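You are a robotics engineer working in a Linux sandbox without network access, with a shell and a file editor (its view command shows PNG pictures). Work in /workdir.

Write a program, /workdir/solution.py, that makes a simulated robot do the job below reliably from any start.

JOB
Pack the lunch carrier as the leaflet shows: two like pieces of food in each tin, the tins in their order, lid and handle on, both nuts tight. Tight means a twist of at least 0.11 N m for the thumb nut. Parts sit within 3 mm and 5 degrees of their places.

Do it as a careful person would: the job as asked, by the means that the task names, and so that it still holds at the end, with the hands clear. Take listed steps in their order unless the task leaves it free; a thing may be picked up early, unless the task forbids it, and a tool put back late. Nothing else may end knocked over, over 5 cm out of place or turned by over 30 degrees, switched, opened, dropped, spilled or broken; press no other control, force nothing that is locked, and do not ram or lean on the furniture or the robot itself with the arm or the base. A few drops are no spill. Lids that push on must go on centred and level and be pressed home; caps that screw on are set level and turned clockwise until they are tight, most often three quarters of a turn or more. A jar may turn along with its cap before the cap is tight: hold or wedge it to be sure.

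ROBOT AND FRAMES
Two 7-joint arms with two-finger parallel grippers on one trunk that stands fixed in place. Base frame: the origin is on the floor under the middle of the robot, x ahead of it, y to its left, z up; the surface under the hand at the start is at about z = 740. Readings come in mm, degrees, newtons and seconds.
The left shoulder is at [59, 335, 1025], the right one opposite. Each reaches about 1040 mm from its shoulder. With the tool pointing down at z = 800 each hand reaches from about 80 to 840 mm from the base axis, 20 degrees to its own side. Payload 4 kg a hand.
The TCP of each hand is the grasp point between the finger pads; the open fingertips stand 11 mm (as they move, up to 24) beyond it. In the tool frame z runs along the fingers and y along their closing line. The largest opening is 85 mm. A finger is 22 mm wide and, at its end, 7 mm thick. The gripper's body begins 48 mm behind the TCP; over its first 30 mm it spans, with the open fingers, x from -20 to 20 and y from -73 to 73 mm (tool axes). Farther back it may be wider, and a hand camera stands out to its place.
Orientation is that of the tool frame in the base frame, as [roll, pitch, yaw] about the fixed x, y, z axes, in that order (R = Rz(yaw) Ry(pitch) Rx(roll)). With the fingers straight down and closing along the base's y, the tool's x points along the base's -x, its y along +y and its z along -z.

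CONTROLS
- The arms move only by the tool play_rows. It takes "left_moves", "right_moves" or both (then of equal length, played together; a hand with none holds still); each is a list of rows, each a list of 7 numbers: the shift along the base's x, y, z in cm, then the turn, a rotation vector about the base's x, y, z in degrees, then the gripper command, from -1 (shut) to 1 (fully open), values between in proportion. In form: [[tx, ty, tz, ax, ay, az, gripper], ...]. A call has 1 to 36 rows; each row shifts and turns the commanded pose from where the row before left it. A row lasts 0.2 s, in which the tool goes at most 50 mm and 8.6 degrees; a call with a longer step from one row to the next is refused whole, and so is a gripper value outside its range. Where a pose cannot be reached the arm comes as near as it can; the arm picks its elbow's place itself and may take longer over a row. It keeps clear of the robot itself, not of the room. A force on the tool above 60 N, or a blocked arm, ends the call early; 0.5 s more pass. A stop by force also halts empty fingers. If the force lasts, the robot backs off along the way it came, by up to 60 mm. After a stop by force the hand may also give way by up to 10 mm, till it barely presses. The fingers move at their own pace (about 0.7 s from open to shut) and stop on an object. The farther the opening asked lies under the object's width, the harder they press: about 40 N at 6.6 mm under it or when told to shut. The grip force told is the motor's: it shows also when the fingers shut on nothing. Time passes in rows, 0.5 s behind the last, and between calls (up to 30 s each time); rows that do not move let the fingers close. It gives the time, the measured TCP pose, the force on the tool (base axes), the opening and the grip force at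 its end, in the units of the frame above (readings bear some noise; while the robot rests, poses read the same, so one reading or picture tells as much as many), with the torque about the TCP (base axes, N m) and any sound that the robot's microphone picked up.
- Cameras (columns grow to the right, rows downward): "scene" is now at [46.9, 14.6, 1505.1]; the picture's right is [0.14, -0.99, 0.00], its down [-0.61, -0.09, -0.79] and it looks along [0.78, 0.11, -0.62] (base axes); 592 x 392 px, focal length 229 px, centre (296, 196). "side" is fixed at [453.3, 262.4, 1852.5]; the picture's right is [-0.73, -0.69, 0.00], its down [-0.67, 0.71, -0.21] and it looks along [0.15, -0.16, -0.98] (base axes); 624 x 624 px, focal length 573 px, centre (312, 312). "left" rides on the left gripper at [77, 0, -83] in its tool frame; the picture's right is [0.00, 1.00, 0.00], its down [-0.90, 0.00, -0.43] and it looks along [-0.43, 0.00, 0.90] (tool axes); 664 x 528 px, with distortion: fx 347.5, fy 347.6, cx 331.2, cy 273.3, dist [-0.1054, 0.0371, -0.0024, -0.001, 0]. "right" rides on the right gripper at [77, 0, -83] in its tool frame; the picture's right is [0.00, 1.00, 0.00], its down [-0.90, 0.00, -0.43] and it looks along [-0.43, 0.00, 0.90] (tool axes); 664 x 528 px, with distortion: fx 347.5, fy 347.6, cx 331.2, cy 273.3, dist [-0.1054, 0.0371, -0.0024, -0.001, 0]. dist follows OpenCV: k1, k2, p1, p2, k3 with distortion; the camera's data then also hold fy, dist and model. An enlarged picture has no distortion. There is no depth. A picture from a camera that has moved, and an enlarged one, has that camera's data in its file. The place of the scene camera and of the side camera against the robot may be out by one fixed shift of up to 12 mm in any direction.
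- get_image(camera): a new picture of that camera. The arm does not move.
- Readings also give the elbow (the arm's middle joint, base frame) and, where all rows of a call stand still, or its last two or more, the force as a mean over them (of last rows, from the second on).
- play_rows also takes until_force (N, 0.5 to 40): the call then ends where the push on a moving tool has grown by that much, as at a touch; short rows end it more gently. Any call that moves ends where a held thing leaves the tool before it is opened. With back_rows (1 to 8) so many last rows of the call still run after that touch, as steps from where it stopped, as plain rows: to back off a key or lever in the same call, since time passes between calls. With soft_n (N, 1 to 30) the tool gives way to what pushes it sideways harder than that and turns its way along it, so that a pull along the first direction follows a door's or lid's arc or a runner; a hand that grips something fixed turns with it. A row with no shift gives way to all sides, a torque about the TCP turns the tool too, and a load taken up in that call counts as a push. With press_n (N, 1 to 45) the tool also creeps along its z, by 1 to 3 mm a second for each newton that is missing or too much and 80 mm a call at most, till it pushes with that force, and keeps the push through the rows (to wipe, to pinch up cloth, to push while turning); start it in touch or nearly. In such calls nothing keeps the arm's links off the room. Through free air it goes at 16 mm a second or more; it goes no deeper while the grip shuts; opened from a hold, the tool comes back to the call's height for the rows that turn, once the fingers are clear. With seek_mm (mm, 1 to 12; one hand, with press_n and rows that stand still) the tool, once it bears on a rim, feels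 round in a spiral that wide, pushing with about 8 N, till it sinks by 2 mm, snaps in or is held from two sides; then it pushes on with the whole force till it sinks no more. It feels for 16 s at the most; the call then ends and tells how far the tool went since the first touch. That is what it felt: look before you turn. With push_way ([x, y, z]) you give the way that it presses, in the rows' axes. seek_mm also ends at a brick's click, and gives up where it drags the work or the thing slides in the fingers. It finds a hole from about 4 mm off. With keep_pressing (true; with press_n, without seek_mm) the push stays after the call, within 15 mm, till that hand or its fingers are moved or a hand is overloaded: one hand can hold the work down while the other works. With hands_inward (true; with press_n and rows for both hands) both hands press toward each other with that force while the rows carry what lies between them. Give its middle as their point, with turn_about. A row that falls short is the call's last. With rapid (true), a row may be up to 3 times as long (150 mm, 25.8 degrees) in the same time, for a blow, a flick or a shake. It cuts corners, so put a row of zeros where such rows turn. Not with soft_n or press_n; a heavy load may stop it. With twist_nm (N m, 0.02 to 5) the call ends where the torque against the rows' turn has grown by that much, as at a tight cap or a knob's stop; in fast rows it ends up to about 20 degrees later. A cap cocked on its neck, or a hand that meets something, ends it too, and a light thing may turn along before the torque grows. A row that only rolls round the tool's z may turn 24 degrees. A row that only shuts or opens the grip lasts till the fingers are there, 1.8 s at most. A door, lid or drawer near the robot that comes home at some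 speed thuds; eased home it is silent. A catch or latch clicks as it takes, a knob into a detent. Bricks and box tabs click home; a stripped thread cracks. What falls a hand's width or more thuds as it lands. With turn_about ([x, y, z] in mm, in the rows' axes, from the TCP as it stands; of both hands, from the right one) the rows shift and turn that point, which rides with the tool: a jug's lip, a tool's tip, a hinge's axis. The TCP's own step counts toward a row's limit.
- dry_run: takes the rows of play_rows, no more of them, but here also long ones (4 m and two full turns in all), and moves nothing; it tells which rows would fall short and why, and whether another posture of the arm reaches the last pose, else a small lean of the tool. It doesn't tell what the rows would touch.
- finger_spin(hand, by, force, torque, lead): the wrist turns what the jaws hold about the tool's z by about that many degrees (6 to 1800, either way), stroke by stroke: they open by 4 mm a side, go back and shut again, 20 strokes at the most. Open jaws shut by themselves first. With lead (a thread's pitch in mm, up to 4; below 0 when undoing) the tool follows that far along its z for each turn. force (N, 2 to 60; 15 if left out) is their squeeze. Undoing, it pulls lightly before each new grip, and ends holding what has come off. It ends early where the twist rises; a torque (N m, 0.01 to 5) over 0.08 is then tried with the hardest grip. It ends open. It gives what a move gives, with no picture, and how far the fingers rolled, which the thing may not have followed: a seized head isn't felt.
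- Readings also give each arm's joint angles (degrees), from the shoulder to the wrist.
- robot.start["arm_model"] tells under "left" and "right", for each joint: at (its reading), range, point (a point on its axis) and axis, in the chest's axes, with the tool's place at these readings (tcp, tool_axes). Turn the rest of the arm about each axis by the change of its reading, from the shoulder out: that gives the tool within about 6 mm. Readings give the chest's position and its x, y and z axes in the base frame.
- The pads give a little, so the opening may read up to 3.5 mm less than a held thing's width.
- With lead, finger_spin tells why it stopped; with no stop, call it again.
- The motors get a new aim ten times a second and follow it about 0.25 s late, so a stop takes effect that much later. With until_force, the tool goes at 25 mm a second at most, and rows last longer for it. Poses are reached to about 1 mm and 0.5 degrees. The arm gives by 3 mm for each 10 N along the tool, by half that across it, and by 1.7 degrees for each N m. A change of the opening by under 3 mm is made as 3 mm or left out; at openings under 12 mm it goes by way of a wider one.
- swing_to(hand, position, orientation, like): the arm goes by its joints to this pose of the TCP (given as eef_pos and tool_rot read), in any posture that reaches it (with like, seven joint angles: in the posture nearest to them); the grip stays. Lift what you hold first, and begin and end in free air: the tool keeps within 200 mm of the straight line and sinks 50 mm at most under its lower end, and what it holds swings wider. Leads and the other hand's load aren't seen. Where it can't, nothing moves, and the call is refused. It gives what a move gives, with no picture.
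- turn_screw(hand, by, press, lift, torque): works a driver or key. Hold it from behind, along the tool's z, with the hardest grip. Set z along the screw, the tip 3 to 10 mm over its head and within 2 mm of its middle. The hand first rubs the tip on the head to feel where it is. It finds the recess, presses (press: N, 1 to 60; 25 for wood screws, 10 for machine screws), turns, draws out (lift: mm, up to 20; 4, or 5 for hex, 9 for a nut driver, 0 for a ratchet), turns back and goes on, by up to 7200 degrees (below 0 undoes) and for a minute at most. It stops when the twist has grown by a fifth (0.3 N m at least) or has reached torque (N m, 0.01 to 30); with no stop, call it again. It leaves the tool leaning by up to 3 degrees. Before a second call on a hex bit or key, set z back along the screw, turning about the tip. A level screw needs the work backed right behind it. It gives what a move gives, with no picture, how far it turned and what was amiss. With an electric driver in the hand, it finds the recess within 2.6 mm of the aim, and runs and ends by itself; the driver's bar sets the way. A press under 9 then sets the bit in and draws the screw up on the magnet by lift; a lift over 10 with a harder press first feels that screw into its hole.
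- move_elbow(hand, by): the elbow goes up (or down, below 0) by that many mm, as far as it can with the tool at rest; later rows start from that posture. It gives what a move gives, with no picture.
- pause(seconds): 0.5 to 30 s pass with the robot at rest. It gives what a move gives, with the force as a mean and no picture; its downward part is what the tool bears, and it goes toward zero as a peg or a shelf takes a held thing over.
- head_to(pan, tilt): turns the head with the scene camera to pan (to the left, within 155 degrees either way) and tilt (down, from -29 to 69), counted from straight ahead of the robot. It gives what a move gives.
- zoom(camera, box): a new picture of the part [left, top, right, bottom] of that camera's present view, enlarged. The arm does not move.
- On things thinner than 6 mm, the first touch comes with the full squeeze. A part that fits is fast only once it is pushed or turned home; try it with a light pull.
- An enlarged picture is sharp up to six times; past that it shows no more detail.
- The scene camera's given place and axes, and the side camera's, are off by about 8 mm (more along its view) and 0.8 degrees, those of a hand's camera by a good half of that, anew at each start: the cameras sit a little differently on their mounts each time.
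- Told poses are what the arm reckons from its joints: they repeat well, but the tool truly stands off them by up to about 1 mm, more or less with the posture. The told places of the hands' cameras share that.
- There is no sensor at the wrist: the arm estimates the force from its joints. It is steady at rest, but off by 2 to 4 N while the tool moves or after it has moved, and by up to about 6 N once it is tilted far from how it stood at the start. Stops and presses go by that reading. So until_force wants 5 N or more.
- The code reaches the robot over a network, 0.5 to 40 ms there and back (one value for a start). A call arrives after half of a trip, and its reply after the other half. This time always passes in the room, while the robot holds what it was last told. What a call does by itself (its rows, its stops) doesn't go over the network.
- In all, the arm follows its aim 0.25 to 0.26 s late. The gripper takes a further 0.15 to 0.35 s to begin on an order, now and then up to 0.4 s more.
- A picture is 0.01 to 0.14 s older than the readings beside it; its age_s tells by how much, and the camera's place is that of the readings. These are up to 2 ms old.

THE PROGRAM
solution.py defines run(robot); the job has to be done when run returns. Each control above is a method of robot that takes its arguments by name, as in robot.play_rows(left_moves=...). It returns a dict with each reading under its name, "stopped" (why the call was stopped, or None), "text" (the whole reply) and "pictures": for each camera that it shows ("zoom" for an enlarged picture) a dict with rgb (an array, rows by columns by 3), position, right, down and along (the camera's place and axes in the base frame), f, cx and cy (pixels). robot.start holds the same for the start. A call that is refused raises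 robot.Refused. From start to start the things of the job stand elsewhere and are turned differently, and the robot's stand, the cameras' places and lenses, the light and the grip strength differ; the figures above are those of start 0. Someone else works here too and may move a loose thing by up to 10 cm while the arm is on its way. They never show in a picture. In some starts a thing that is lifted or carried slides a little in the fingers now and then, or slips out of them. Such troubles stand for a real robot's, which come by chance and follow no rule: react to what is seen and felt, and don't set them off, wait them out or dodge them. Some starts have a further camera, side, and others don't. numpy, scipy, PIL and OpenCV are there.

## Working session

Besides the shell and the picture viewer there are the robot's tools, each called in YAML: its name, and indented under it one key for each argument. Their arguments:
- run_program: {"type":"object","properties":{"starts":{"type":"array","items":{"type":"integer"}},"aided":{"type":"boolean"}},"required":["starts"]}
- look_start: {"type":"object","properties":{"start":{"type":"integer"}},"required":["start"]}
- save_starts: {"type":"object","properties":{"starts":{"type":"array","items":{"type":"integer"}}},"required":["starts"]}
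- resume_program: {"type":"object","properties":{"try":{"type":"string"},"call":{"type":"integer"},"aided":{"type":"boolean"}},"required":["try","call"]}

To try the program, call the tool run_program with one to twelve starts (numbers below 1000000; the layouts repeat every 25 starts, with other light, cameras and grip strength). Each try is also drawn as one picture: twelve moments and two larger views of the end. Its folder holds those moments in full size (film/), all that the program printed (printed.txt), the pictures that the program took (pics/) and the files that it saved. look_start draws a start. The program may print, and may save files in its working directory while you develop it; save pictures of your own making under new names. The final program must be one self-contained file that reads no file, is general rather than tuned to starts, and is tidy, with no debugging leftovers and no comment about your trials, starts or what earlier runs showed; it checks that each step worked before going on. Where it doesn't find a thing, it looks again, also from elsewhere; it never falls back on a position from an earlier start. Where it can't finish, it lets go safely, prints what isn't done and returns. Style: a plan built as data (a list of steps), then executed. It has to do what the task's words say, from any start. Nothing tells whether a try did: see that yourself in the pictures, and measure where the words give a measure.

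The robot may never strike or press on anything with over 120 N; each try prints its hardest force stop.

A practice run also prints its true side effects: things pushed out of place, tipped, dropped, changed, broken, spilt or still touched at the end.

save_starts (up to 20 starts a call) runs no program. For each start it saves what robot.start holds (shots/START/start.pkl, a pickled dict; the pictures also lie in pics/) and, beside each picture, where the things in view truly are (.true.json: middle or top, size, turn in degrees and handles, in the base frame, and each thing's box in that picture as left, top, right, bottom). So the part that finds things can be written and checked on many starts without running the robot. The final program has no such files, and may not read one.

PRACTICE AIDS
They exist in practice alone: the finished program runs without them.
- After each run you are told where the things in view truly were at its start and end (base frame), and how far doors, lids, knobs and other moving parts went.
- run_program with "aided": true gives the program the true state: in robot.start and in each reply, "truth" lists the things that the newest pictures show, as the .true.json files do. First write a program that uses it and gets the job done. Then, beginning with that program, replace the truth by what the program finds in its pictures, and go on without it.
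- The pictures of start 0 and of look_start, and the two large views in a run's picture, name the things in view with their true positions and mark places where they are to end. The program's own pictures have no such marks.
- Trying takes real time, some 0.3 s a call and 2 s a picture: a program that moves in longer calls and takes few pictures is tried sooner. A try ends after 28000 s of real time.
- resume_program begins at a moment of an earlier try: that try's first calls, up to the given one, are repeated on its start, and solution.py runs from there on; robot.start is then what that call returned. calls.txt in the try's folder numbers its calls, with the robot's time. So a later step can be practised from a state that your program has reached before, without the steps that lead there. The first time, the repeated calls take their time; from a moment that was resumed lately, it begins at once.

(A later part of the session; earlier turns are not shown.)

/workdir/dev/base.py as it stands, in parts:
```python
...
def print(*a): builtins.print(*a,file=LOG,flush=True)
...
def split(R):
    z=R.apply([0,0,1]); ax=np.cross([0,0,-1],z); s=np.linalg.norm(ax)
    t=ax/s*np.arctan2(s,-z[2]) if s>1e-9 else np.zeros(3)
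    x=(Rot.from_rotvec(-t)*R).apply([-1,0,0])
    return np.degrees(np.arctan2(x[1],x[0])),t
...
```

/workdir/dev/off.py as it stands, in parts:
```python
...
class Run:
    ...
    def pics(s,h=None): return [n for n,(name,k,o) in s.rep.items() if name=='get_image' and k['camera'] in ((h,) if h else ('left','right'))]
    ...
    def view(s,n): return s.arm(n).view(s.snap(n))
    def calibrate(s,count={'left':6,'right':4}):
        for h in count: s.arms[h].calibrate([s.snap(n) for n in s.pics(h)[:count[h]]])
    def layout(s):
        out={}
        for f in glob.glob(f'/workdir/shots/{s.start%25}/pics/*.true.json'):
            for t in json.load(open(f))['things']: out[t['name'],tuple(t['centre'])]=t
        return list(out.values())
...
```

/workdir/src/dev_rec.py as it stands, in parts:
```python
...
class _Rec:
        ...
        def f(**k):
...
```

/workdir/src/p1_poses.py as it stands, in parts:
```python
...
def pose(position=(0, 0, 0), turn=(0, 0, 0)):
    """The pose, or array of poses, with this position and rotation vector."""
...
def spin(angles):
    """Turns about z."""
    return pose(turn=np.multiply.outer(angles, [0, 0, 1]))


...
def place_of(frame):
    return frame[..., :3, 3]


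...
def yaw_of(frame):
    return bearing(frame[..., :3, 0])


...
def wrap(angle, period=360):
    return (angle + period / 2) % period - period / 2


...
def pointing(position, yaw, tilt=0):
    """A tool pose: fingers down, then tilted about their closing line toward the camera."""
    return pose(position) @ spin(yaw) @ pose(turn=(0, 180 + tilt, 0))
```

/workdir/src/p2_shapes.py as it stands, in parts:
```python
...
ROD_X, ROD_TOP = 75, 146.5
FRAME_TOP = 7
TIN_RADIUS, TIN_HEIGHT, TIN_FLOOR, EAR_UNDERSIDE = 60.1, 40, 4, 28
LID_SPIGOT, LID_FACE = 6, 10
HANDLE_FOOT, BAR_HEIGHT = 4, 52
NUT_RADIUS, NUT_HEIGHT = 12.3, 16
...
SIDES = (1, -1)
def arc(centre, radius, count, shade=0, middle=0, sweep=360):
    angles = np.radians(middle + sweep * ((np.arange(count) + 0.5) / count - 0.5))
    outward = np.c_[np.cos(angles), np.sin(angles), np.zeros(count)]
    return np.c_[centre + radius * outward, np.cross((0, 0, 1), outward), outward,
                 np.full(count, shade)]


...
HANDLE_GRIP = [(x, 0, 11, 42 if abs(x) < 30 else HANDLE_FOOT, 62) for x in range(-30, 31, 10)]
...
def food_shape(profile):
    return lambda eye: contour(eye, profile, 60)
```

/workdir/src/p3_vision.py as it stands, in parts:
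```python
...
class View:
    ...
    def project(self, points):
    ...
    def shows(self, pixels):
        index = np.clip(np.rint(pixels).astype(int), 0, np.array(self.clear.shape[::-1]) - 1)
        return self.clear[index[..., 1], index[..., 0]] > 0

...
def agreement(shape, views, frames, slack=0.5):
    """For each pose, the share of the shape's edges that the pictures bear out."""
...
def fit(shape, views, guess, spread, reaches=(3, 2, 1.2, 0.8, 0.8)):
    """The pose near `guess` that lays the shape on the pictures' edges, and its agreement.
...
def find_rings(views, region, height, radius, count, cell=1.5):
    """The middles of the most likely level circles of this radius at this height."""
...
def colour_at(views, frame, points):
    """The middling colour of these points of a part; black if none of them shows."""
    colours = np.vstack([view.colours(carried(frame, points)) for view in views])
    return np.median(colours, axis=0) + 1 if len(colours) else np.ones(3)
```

View /workdir/dev/m1.png

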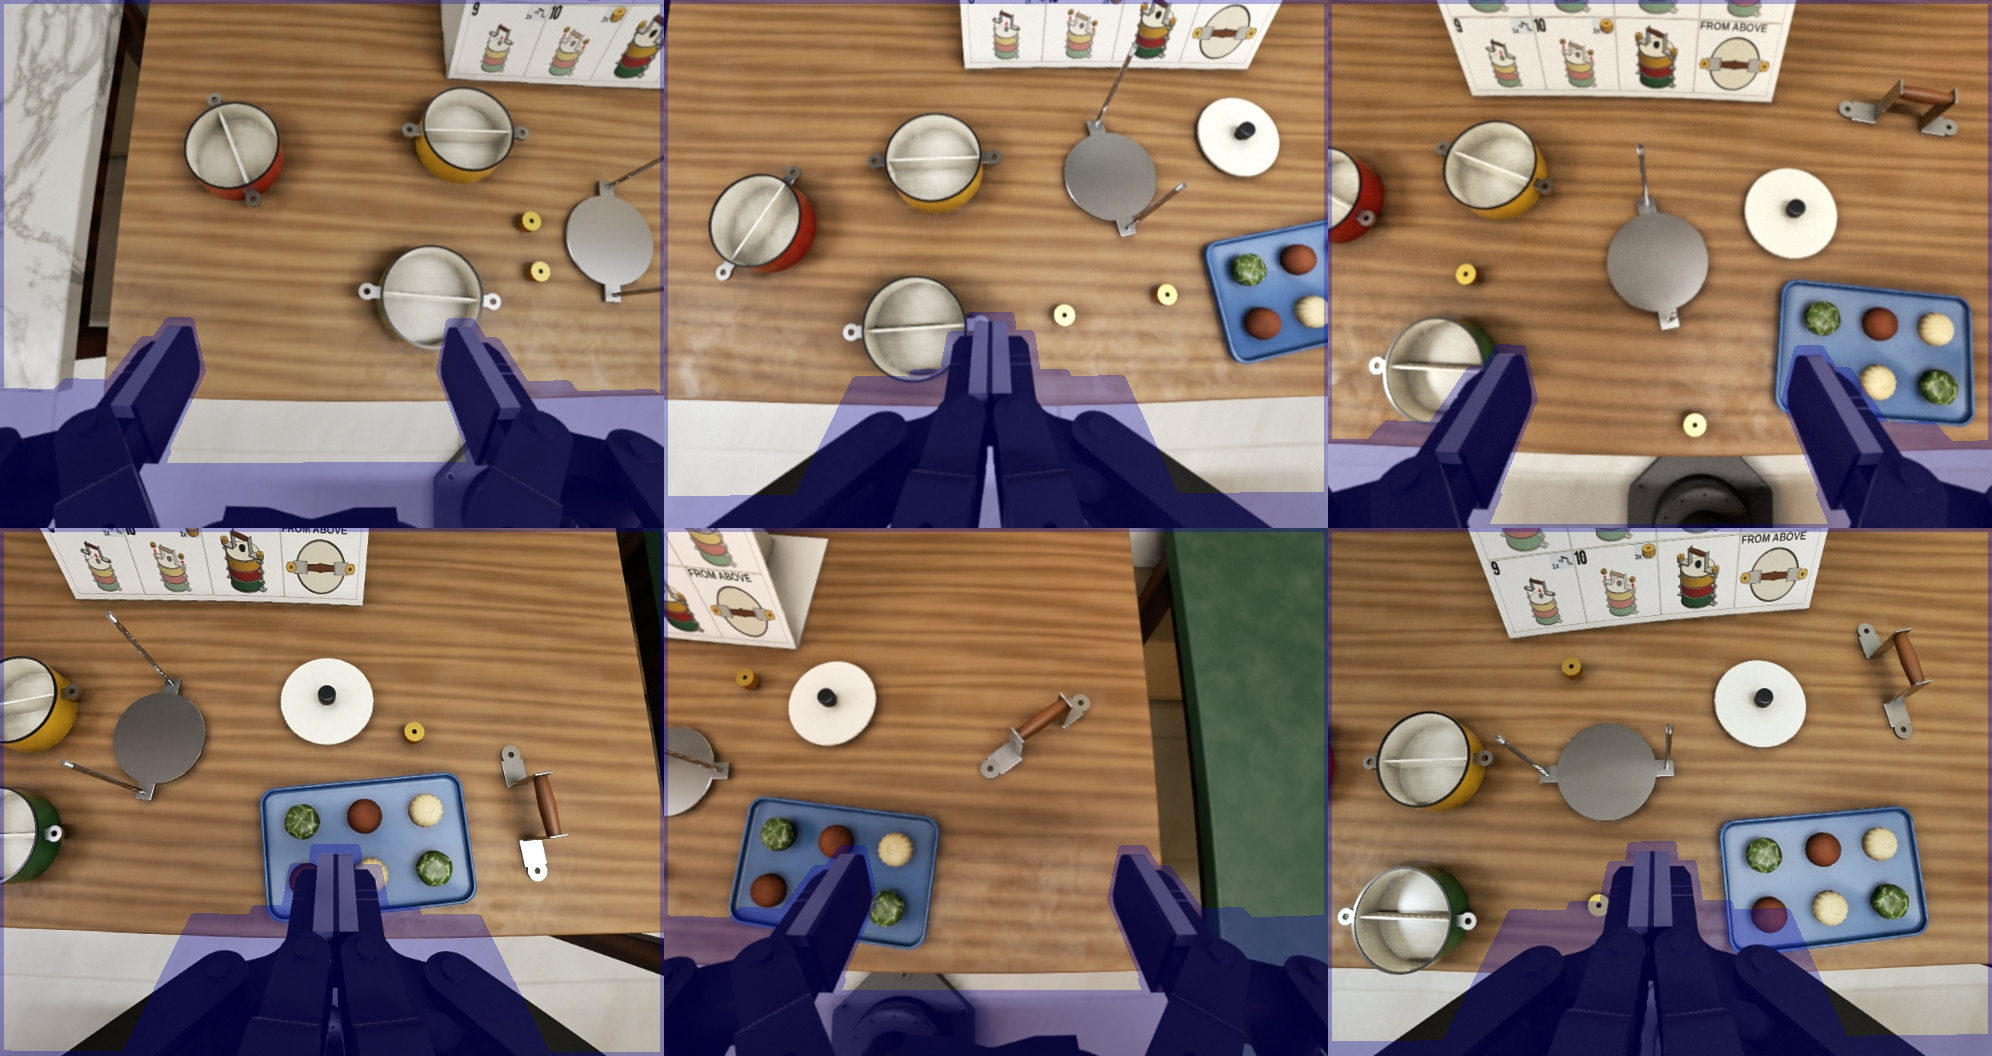

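```bash
cd /workdir/src; cat > p5_parts.py <<'E'
# ---------------------------------------------------------------------------------- parts

FIXED = 1e-3
STANDING = (5, 5, 1, FIXED, FIXED, 5)
WORKSPACE = (400, 1000, -470, 800)


@dataclass(frozen=True, eq=False)
class Kind:
    """How a sort of part looks and how it is taken."""
    name: str
    shape: Callable
    solids: list             # upright cylinders: x, y, radius, bottom, top
    ring: tuple              # a circle to find it by: radius, height, distance from the middle
    probe: np.ndarray        # points whose colour tells it from other things
    looks_right: Callable    # of that colour's red, green and blue
    is_round: bool = False
    grips: np.ndarray = None  # tool poses in the part's frame
    opening: float = 0       # of the jaws on the way in
    squeeze: float = 0       # the opening asked for to hold it
    width: float = 0         # the opening that is read when it is held
    release: float = 0       # the opening to let it go


def grips_at(point, depth, tilts, yaws=(0,)):
    """Tool poses that have this point `depth` beyond the TCP, closing along the part's y."""
    return np.array([pointing(point, yaw, tilt) @ pose((0, 0, -depth))
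                     for yaw in yaws for tilt in tilts])


def spot(height, radius):
    return arc((0, 0, height), radius, 16)[:, :3]


def food(name, profile, squeeze, looks_right):
    return Kind(name, food_shape(profile), [(0, 0, 21.5, 0, 16), (0, 0, 14, 0, profile[-1][1])],
                (21, 9, 0), spot(16, 10), looks_right, is_round=True,
                grips=grips_at((0, 0, 9), 16, (0, 8, 16, 24, -8)),
                opening=56, squeeze=squeeze, width=41.5, release=50)


FRAME = Kind("frame", frame_shape,
             [(0, 0, 63, 0, FRAME_TOP)] + [(x, 0, *size) for x in (-ROD_X, ROD_X)
                                           for size in ((14, 0, FRAME_TOP), (3, 0, ROD_TOP))],
             (62.5, 6, 0), spot(FRAME_TOP, 40), lambda r, g, b: b > 0.55 * r)
TIN = Kind("tin", tin_shape,
           [(0, 0, TIN_RADIUS, 0, TIN_HEIGHT)] + [(x, 0, 10, 28, 32) for x in (-75, -65, 65, 75)],
           (57.1, 39, 0), spot(TIN_FLOOR, 20), lambda r, g, b: True,
           grips=np.vstack([grips_at((0, 58.6 * side, 26), 10, (0, 8, 16, 24, -8, -16), (0, 180))
                            for side in SIDES]),
           opening=30, squeeze=0, width=4, release=20)
LID = Kind("lid", lid_shape, [(0, 0, 60, 0, LID_FACE), (0, 0, 11.2, LID_FACE, 29)],
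           (60, LID_FACE, 0), spot(LID_FACE, 45), lambda r, g, b: b > 0.6 * r and r > 90,
           is_round=True, grips=grips_at((0, 0, 22), 17, (0, 10, 20, 28, 35)),
           opening=50, squeeze=0, width=22.3, release=45)
HANDLE = Kind("handle", handle_shape,
              HANDLE_GRIP + [(x * side, 0, 15, 0, HANDLE_FOOT) for x in (45, 60, 73) for side in SIDES],
              (12.55, HANDLE_FOOT, ROD_X), spot(HANDLE_FOOT, 8) + (ROD_X, 0, 0),
              lambda r, g, b: True,
              grips=grips_at((0, 0, BAR_HEIGHT), 8, (0, 8, 16, 24, -8, -16), (0, 180)),
              opening=50, squeeze=0, width=18.7, release=45)
NUT = Kind("nut", nut_shape, [(0, 0, 12.5, 0, NUT_HEIGHT)],
           (NUT_RADIUS, NUT_HEIGHT, 0), spot(NUT_HEIGHT, 8), lambda r, g, b: True,
           is_round=True, grips=grips_at((0, 0, 10), 16.5, (0, 10, 20, 28, 35)),
           opening=42, squeeze=20, width=24, release=33)
VINE_LEAF = food("vine leaf", [(18, 1), (21.2, 6), (21.2, 11), (18, 17), (11, 21)], 40,
                 lambda r, g, b: True)
KIBBEH = food("kibbeh", [(19, 1), (21.2, 6), (20.5, 11), (16, 19), (6, 26)], 41,
              lambda r, g, b: True)
BISCUIT = food("biscuit", [(19, 1), (20.8, 4), (20, 9), (15, 17), (6, 22)], 41,
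               lambda r, g, b: True)


def locate(kind, views, region, height, count):
    """Likely poses of parts of this kind that stand at this height, the best first."""
    radius, level, offset = kind.ring
    sightings = []
    for middle in find_rings(views, region, height + level, radius, count):
        near = [view for view in views
                if view.shows(view.project(middle + spot(0, radius))).mean() > 0.3]
        if not near:
            continue
        guess = pose(middle - (0, 0, level))
        if not kind.is_round:
            turns = guess @ spin(np.arange(0, 360 if offset else 180, 2)) @ pose((-offset, 0, 0))
            merits = [agreement(kind.shape, near, some, 1.5)
                      for some in np.split(turns, len(turns) // 15)]
            guess = turns[np.argmax(np.concatenate(merits))]
        frame, quality = fit(kind.shape, near, guess, STANDING)
        if kind.looks_right(*colour_at(near, frame, kind.probe)):
            sightings.append((quality, frame))
    return sorted(sightings, key=lambda sighting: -sighting[0])


E
cd ../dev; export OMP_NUM_THREADS=1; cat > t3.py <<'E'
from off import *
NAMES={FRAME:'frame',TIN:' tin',LID:'lid',HANDLE:'handle',NUT:'nut',VINE_LEAF:'vine',KIBBEH:'kibbeh',BISCUIT:'biscuit'}
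res={k.name:[] for k in NAMES}
for d in sorted(glob.glob('/workdir/runs/020_start*')):
    r=Run(d); r.calibrate(); vs=[r.view(n) for n in r.pics()]; L=r.layout(); t0=time.time()
    for k,nm in NAMES.items():
        tr=[t for t in L if nm in t['name']]; isfood=k.squeeze>30
        S=locate(k,vs,WORKSPACE,744 if isfood else 740,12 if isfood else 8 if k in(NUT,HANDLE) else 5); got=set()
        for q,T in S:
            dd=[norm(place_of(T)[:2]-t['centre'][:2]) for t in tr]; i=np.argmin(dd); ok=dd[i]<6
            if ok: got.add(i)
            other=min(L,key=lambda t:norm(place_of(T)[:2]-t['centre'][:2])); on=other['name'] if norm(place_of(T)[:2]-other['centre'][:2])<30 else '-'
            res[k.name].append((r.start,ok,q,dd[i],0 if k.is_round else wrap(yaw_of(T)-tr[i]['yaw'],180),place_of(T)[2],colour_at(vs,T,k.probe),on))
        if len(got)<len(tr): print('MISSED',r.start,nm)
    print(r.start,round(time.time()-t0,1),end='; ')
pickle.dump(res,open('res.pkl','wb'))
E
cat > t3b.py <<'E'
import pickle,numpy as np
np.set_printoptions(precision=2,suppress=True,linewidth=220)
res=pickle.load(open('res.pkl','rb'))
for k,R in res.items():
    T=[x for x in R if x[1]]; F=sorted([x for x in R if not x[1]],key=lambda x:-x[2])
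    c=np.array([x[6] for x in T]); f=lambda v:np.percentile(v,[0,50,100])
    print(f'\n{k}: n{len(T)} q',f([x[2] for x in T]),'err',f([x[3] for x in T]),'yaw',f([x[4] for x in T]),'z',f([x[5] for x in T]),'\n   R',f(c[:,0]),'g/r',f(c[:,1]/c[:,0]),'b/r',f(c[:,2]/c[:,0]))
    print('   false',[(x[0],round(x[2],2),x[7][:9],int(x[6][0]),round(x[6][1]/x[6][0],2),round(x[6][2]/x[6][0],2)) for x in F[:5]].__repr__().replace('np.float64',''))
E
python3 t3.py; python3 t3b.py
```

```text
26 6.4; 28 7.0; 30 6.8; 32 6.7; 34 6.5; 36 6.0; MISSED 38 handle
38 6.1; 40 5.9; 42 6.6; 44 5.9; 
frame: n10 q [0.65 0.79 0.84] err [0.6  1.02 2.78] yaw [-0.74  0.1   0.41] z [738.27 739.19 740.24] 
   R [110.  142.5 182. ] g/r [0.9  0.95 0.99] b/r [0.8  0.87 0.95]
   false [(36, (0.45), 'carrier l', 252, (0.98), (0.93)), (40, (0.41), 'carrier l', 225, (0.97), (0.92)), (44, (0.41), 'carrier l', 255, (1.0), (0.95)), (30, (0.39), 'carrier l', 227, (0.99), (0.94)), (28, (0.38), 'carrier l', 241, (0.99), (0.96))]

tin: n30 q [0.82 0.87 0.9 ] err [0.06 0.99 2.94] yaw [-0.74 -0.13  0.45] z [739.39 740.41 741.57] 
   R [175.  201.  238.5] g/r [0.93 0.97 1.  ] b/r [0.81 0.89 0.98]
   false [(42, (0.23), '-', 228, (0.96), (0.9)), (36, (0.22), 'carrier l', 241, (0.98), (0.93)), (36, (0.22), 'carrier l', 242, (0.98), (0.93)), (44, (0.22), 'carrier l', 254, (0.98), (0.93)), (32, (0.21), '-', 207, (0.95), (0.81))]

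lid: n10 q [0.78 0.98 0.99] err [0.23 0.83 4.2 ] yaw [0. 0. 0.] z [737.41 738.47 739.68] 
   R [226.   236.25 255.  ] g/r [0.96 0.99 1.  ] b/r [0.9  0.94 0.96]
   false [(42, (0.6), 'carrier f', 165, (0.96), (0.92)), (44, (0.6), 'carrier f', 156, (0.92), (0.79)), (26, (0.59), 'red tin', 173, (0.91), (0.77)), (32, (0.58), 'carrier f', 181, (0.96), (0.87)), (36, (0.57), 'carrier f', 140, (0.96), (0.88))]

handle: n17 q [0.81 0.86 0.88] err [0.34 1.22 2.3 ] yaw [-0.58 -0.14  0.49] z [738.71 739.13 740.24] 
   R [150. 161. 255.] g/r [0.89 0.94 1.  ] b/r [0.72 0.85 1.  ]
   false [(32, (0.39), '-', 239, (1.0), (0.94)), (34, (0.33), '-', 224, (0.88), (0.46)), (38, (0.33), '-', 245, (0.92), (0.5)), (26, (0.31), 'thumb nut', 229, (0.87), (0.45)), (28, (0.29), '-', 240, (1.0), (1.0))]

nut: n20 q [0.73 0.95 0.96] err [0.12 1.   2.66] yaw [0. 0. 0.] z [738.6  739.73 741.26] 
   R [171.  240.5 255. ] g/r [0.75 0.91 1.  ] b/r [0.27 0.51 0.77]
   false [(36, (0.63), 'carrier l', 53, (1.0), (0.98)), (32, (0.59), 'carrier l', 42, (0.93), (0.79)), (34, (0.56), 'carrier l', 43, (0.95), (0.87)), (44, (0.55), 'carrier l', 59, (0.92), (0.86)), (42, (0.55), 'carrier l', 51, (0.97), (0.95))]

vine leaf: n20 q [0.75 0.93 0.94] err [0.52 1.12 3.7 ] yaw [0. 0. 0.] z [743.85 744.38 745.64] 
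   R [ 91.  121.5 165. ] g/r [1.04 1.1  1.14] b/r [0.63 0.71 0.79]
   false [(36, (0.98), 'kibbeh do', 138, (0.54), (0.34)), (26, (0.97), 'kibbeh do', 124, (0.51), (0.31)), (42, (0.97), 'kibbeh do', 142, (0.54), (0.35)), (32, (0.97), 'kibbeh do', 122, (0.51), (0.28)), (36, (0.97), 'kibbeh do', 135, (0.56), (0.37))]

kibbeh: n20 q [0.83 0.97 0.98] err [0.35 1.15 3.45] yaw [0. 0. 0.] z [742.58 743.82 744.79] 
   R [103.  125.  159.5] g/r [0.5  0.53 0.56] b/r [0.28 0.33 0.37]
   false [(36, (0.94), 'stuffed v', 149, (1.08), (0.8)), (36, (0.94), 'semolina ', 245, (0.94), (0.77)), (26, (0.94), 'semolina ', 221, (0.9), (0.72)), (26, (0.94), 'semolina ', 224, (0.91), (0.71)), (40, (0.94), 'semolina ', 208, (0.91), (0.7))]

biscuit: n20 q [0.84 0.92 0.93] err [0.24 0.92 3.23] yaw [0. 0. 0.] z [743.43 744.38 745.01] 
   R [209.5 225.  252. ] g/r [0.9  0.94 0.96] b/r [0.69 0.75 0.84]
   false [(36, (0.98), 'kibbeh do', 137, (0.55), (0.34)), (26, (0.97), 'kibbeh do', 124, (0.5), (0.31)), (42, (0.97), 'kibbeh do', 144, (0.55), (0.35)), (32, (0.97), 'kibbeh do', 122, (0.5), (0.28)), (40, (0.97), 'kibbeh do', 106, (0.5), (0.29))]
```

```bash
cd /workdir/runs; grep -H "766\.[0-9]\]" 0{09,10,11,12,13}_start0/log.txt | cut -c1-330 | head -6; for d in 009 010 011 012 013; do echo == $d; sed -n '/^def run/,$p' ${d}_start0/solution.py | grep -n "76[0-9]\|,25\]\|jaw(h,4" | cut -c1-260 | head -4; done
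```

```text
013_start0/log.txt:touch [575.7, -244.5, 766.4] [-2.4, -1.1, 1.3]
013_start0/log.txt:touch [575.0, -95.3, 766.4] [-1.2, -0.3, 2.8]
013_start0/log.txt:touch [645.8, -170.2, 766.0] [0.4, -0.6, 1.6]
013_start0/log.txt:touch [575.4, -169.6, 766.4] [-1.0, -0.7, 2.4]
013_start0/log.txt:touch [644.8, -244.5, 766.4] [1.8, -0.6, 0.7]
== 009
== 010
== 011
== 012
11:            b.jaw(h,48)
== 013
10:        b.move(h,V+[0,0,180],R); b.jaw(h,56); b.move(h,V+[0,0,40],step=20); o=b.move(h,V+[0,0,15],step=2,until_force=5); print('touch',o['right_eef_pos'],o['right_force']); b.move(h,V+[0,0,25],step=3); b.jaw(h,g); o=b.by(h,[0,0,30],still=2); print(g,o['righ
```

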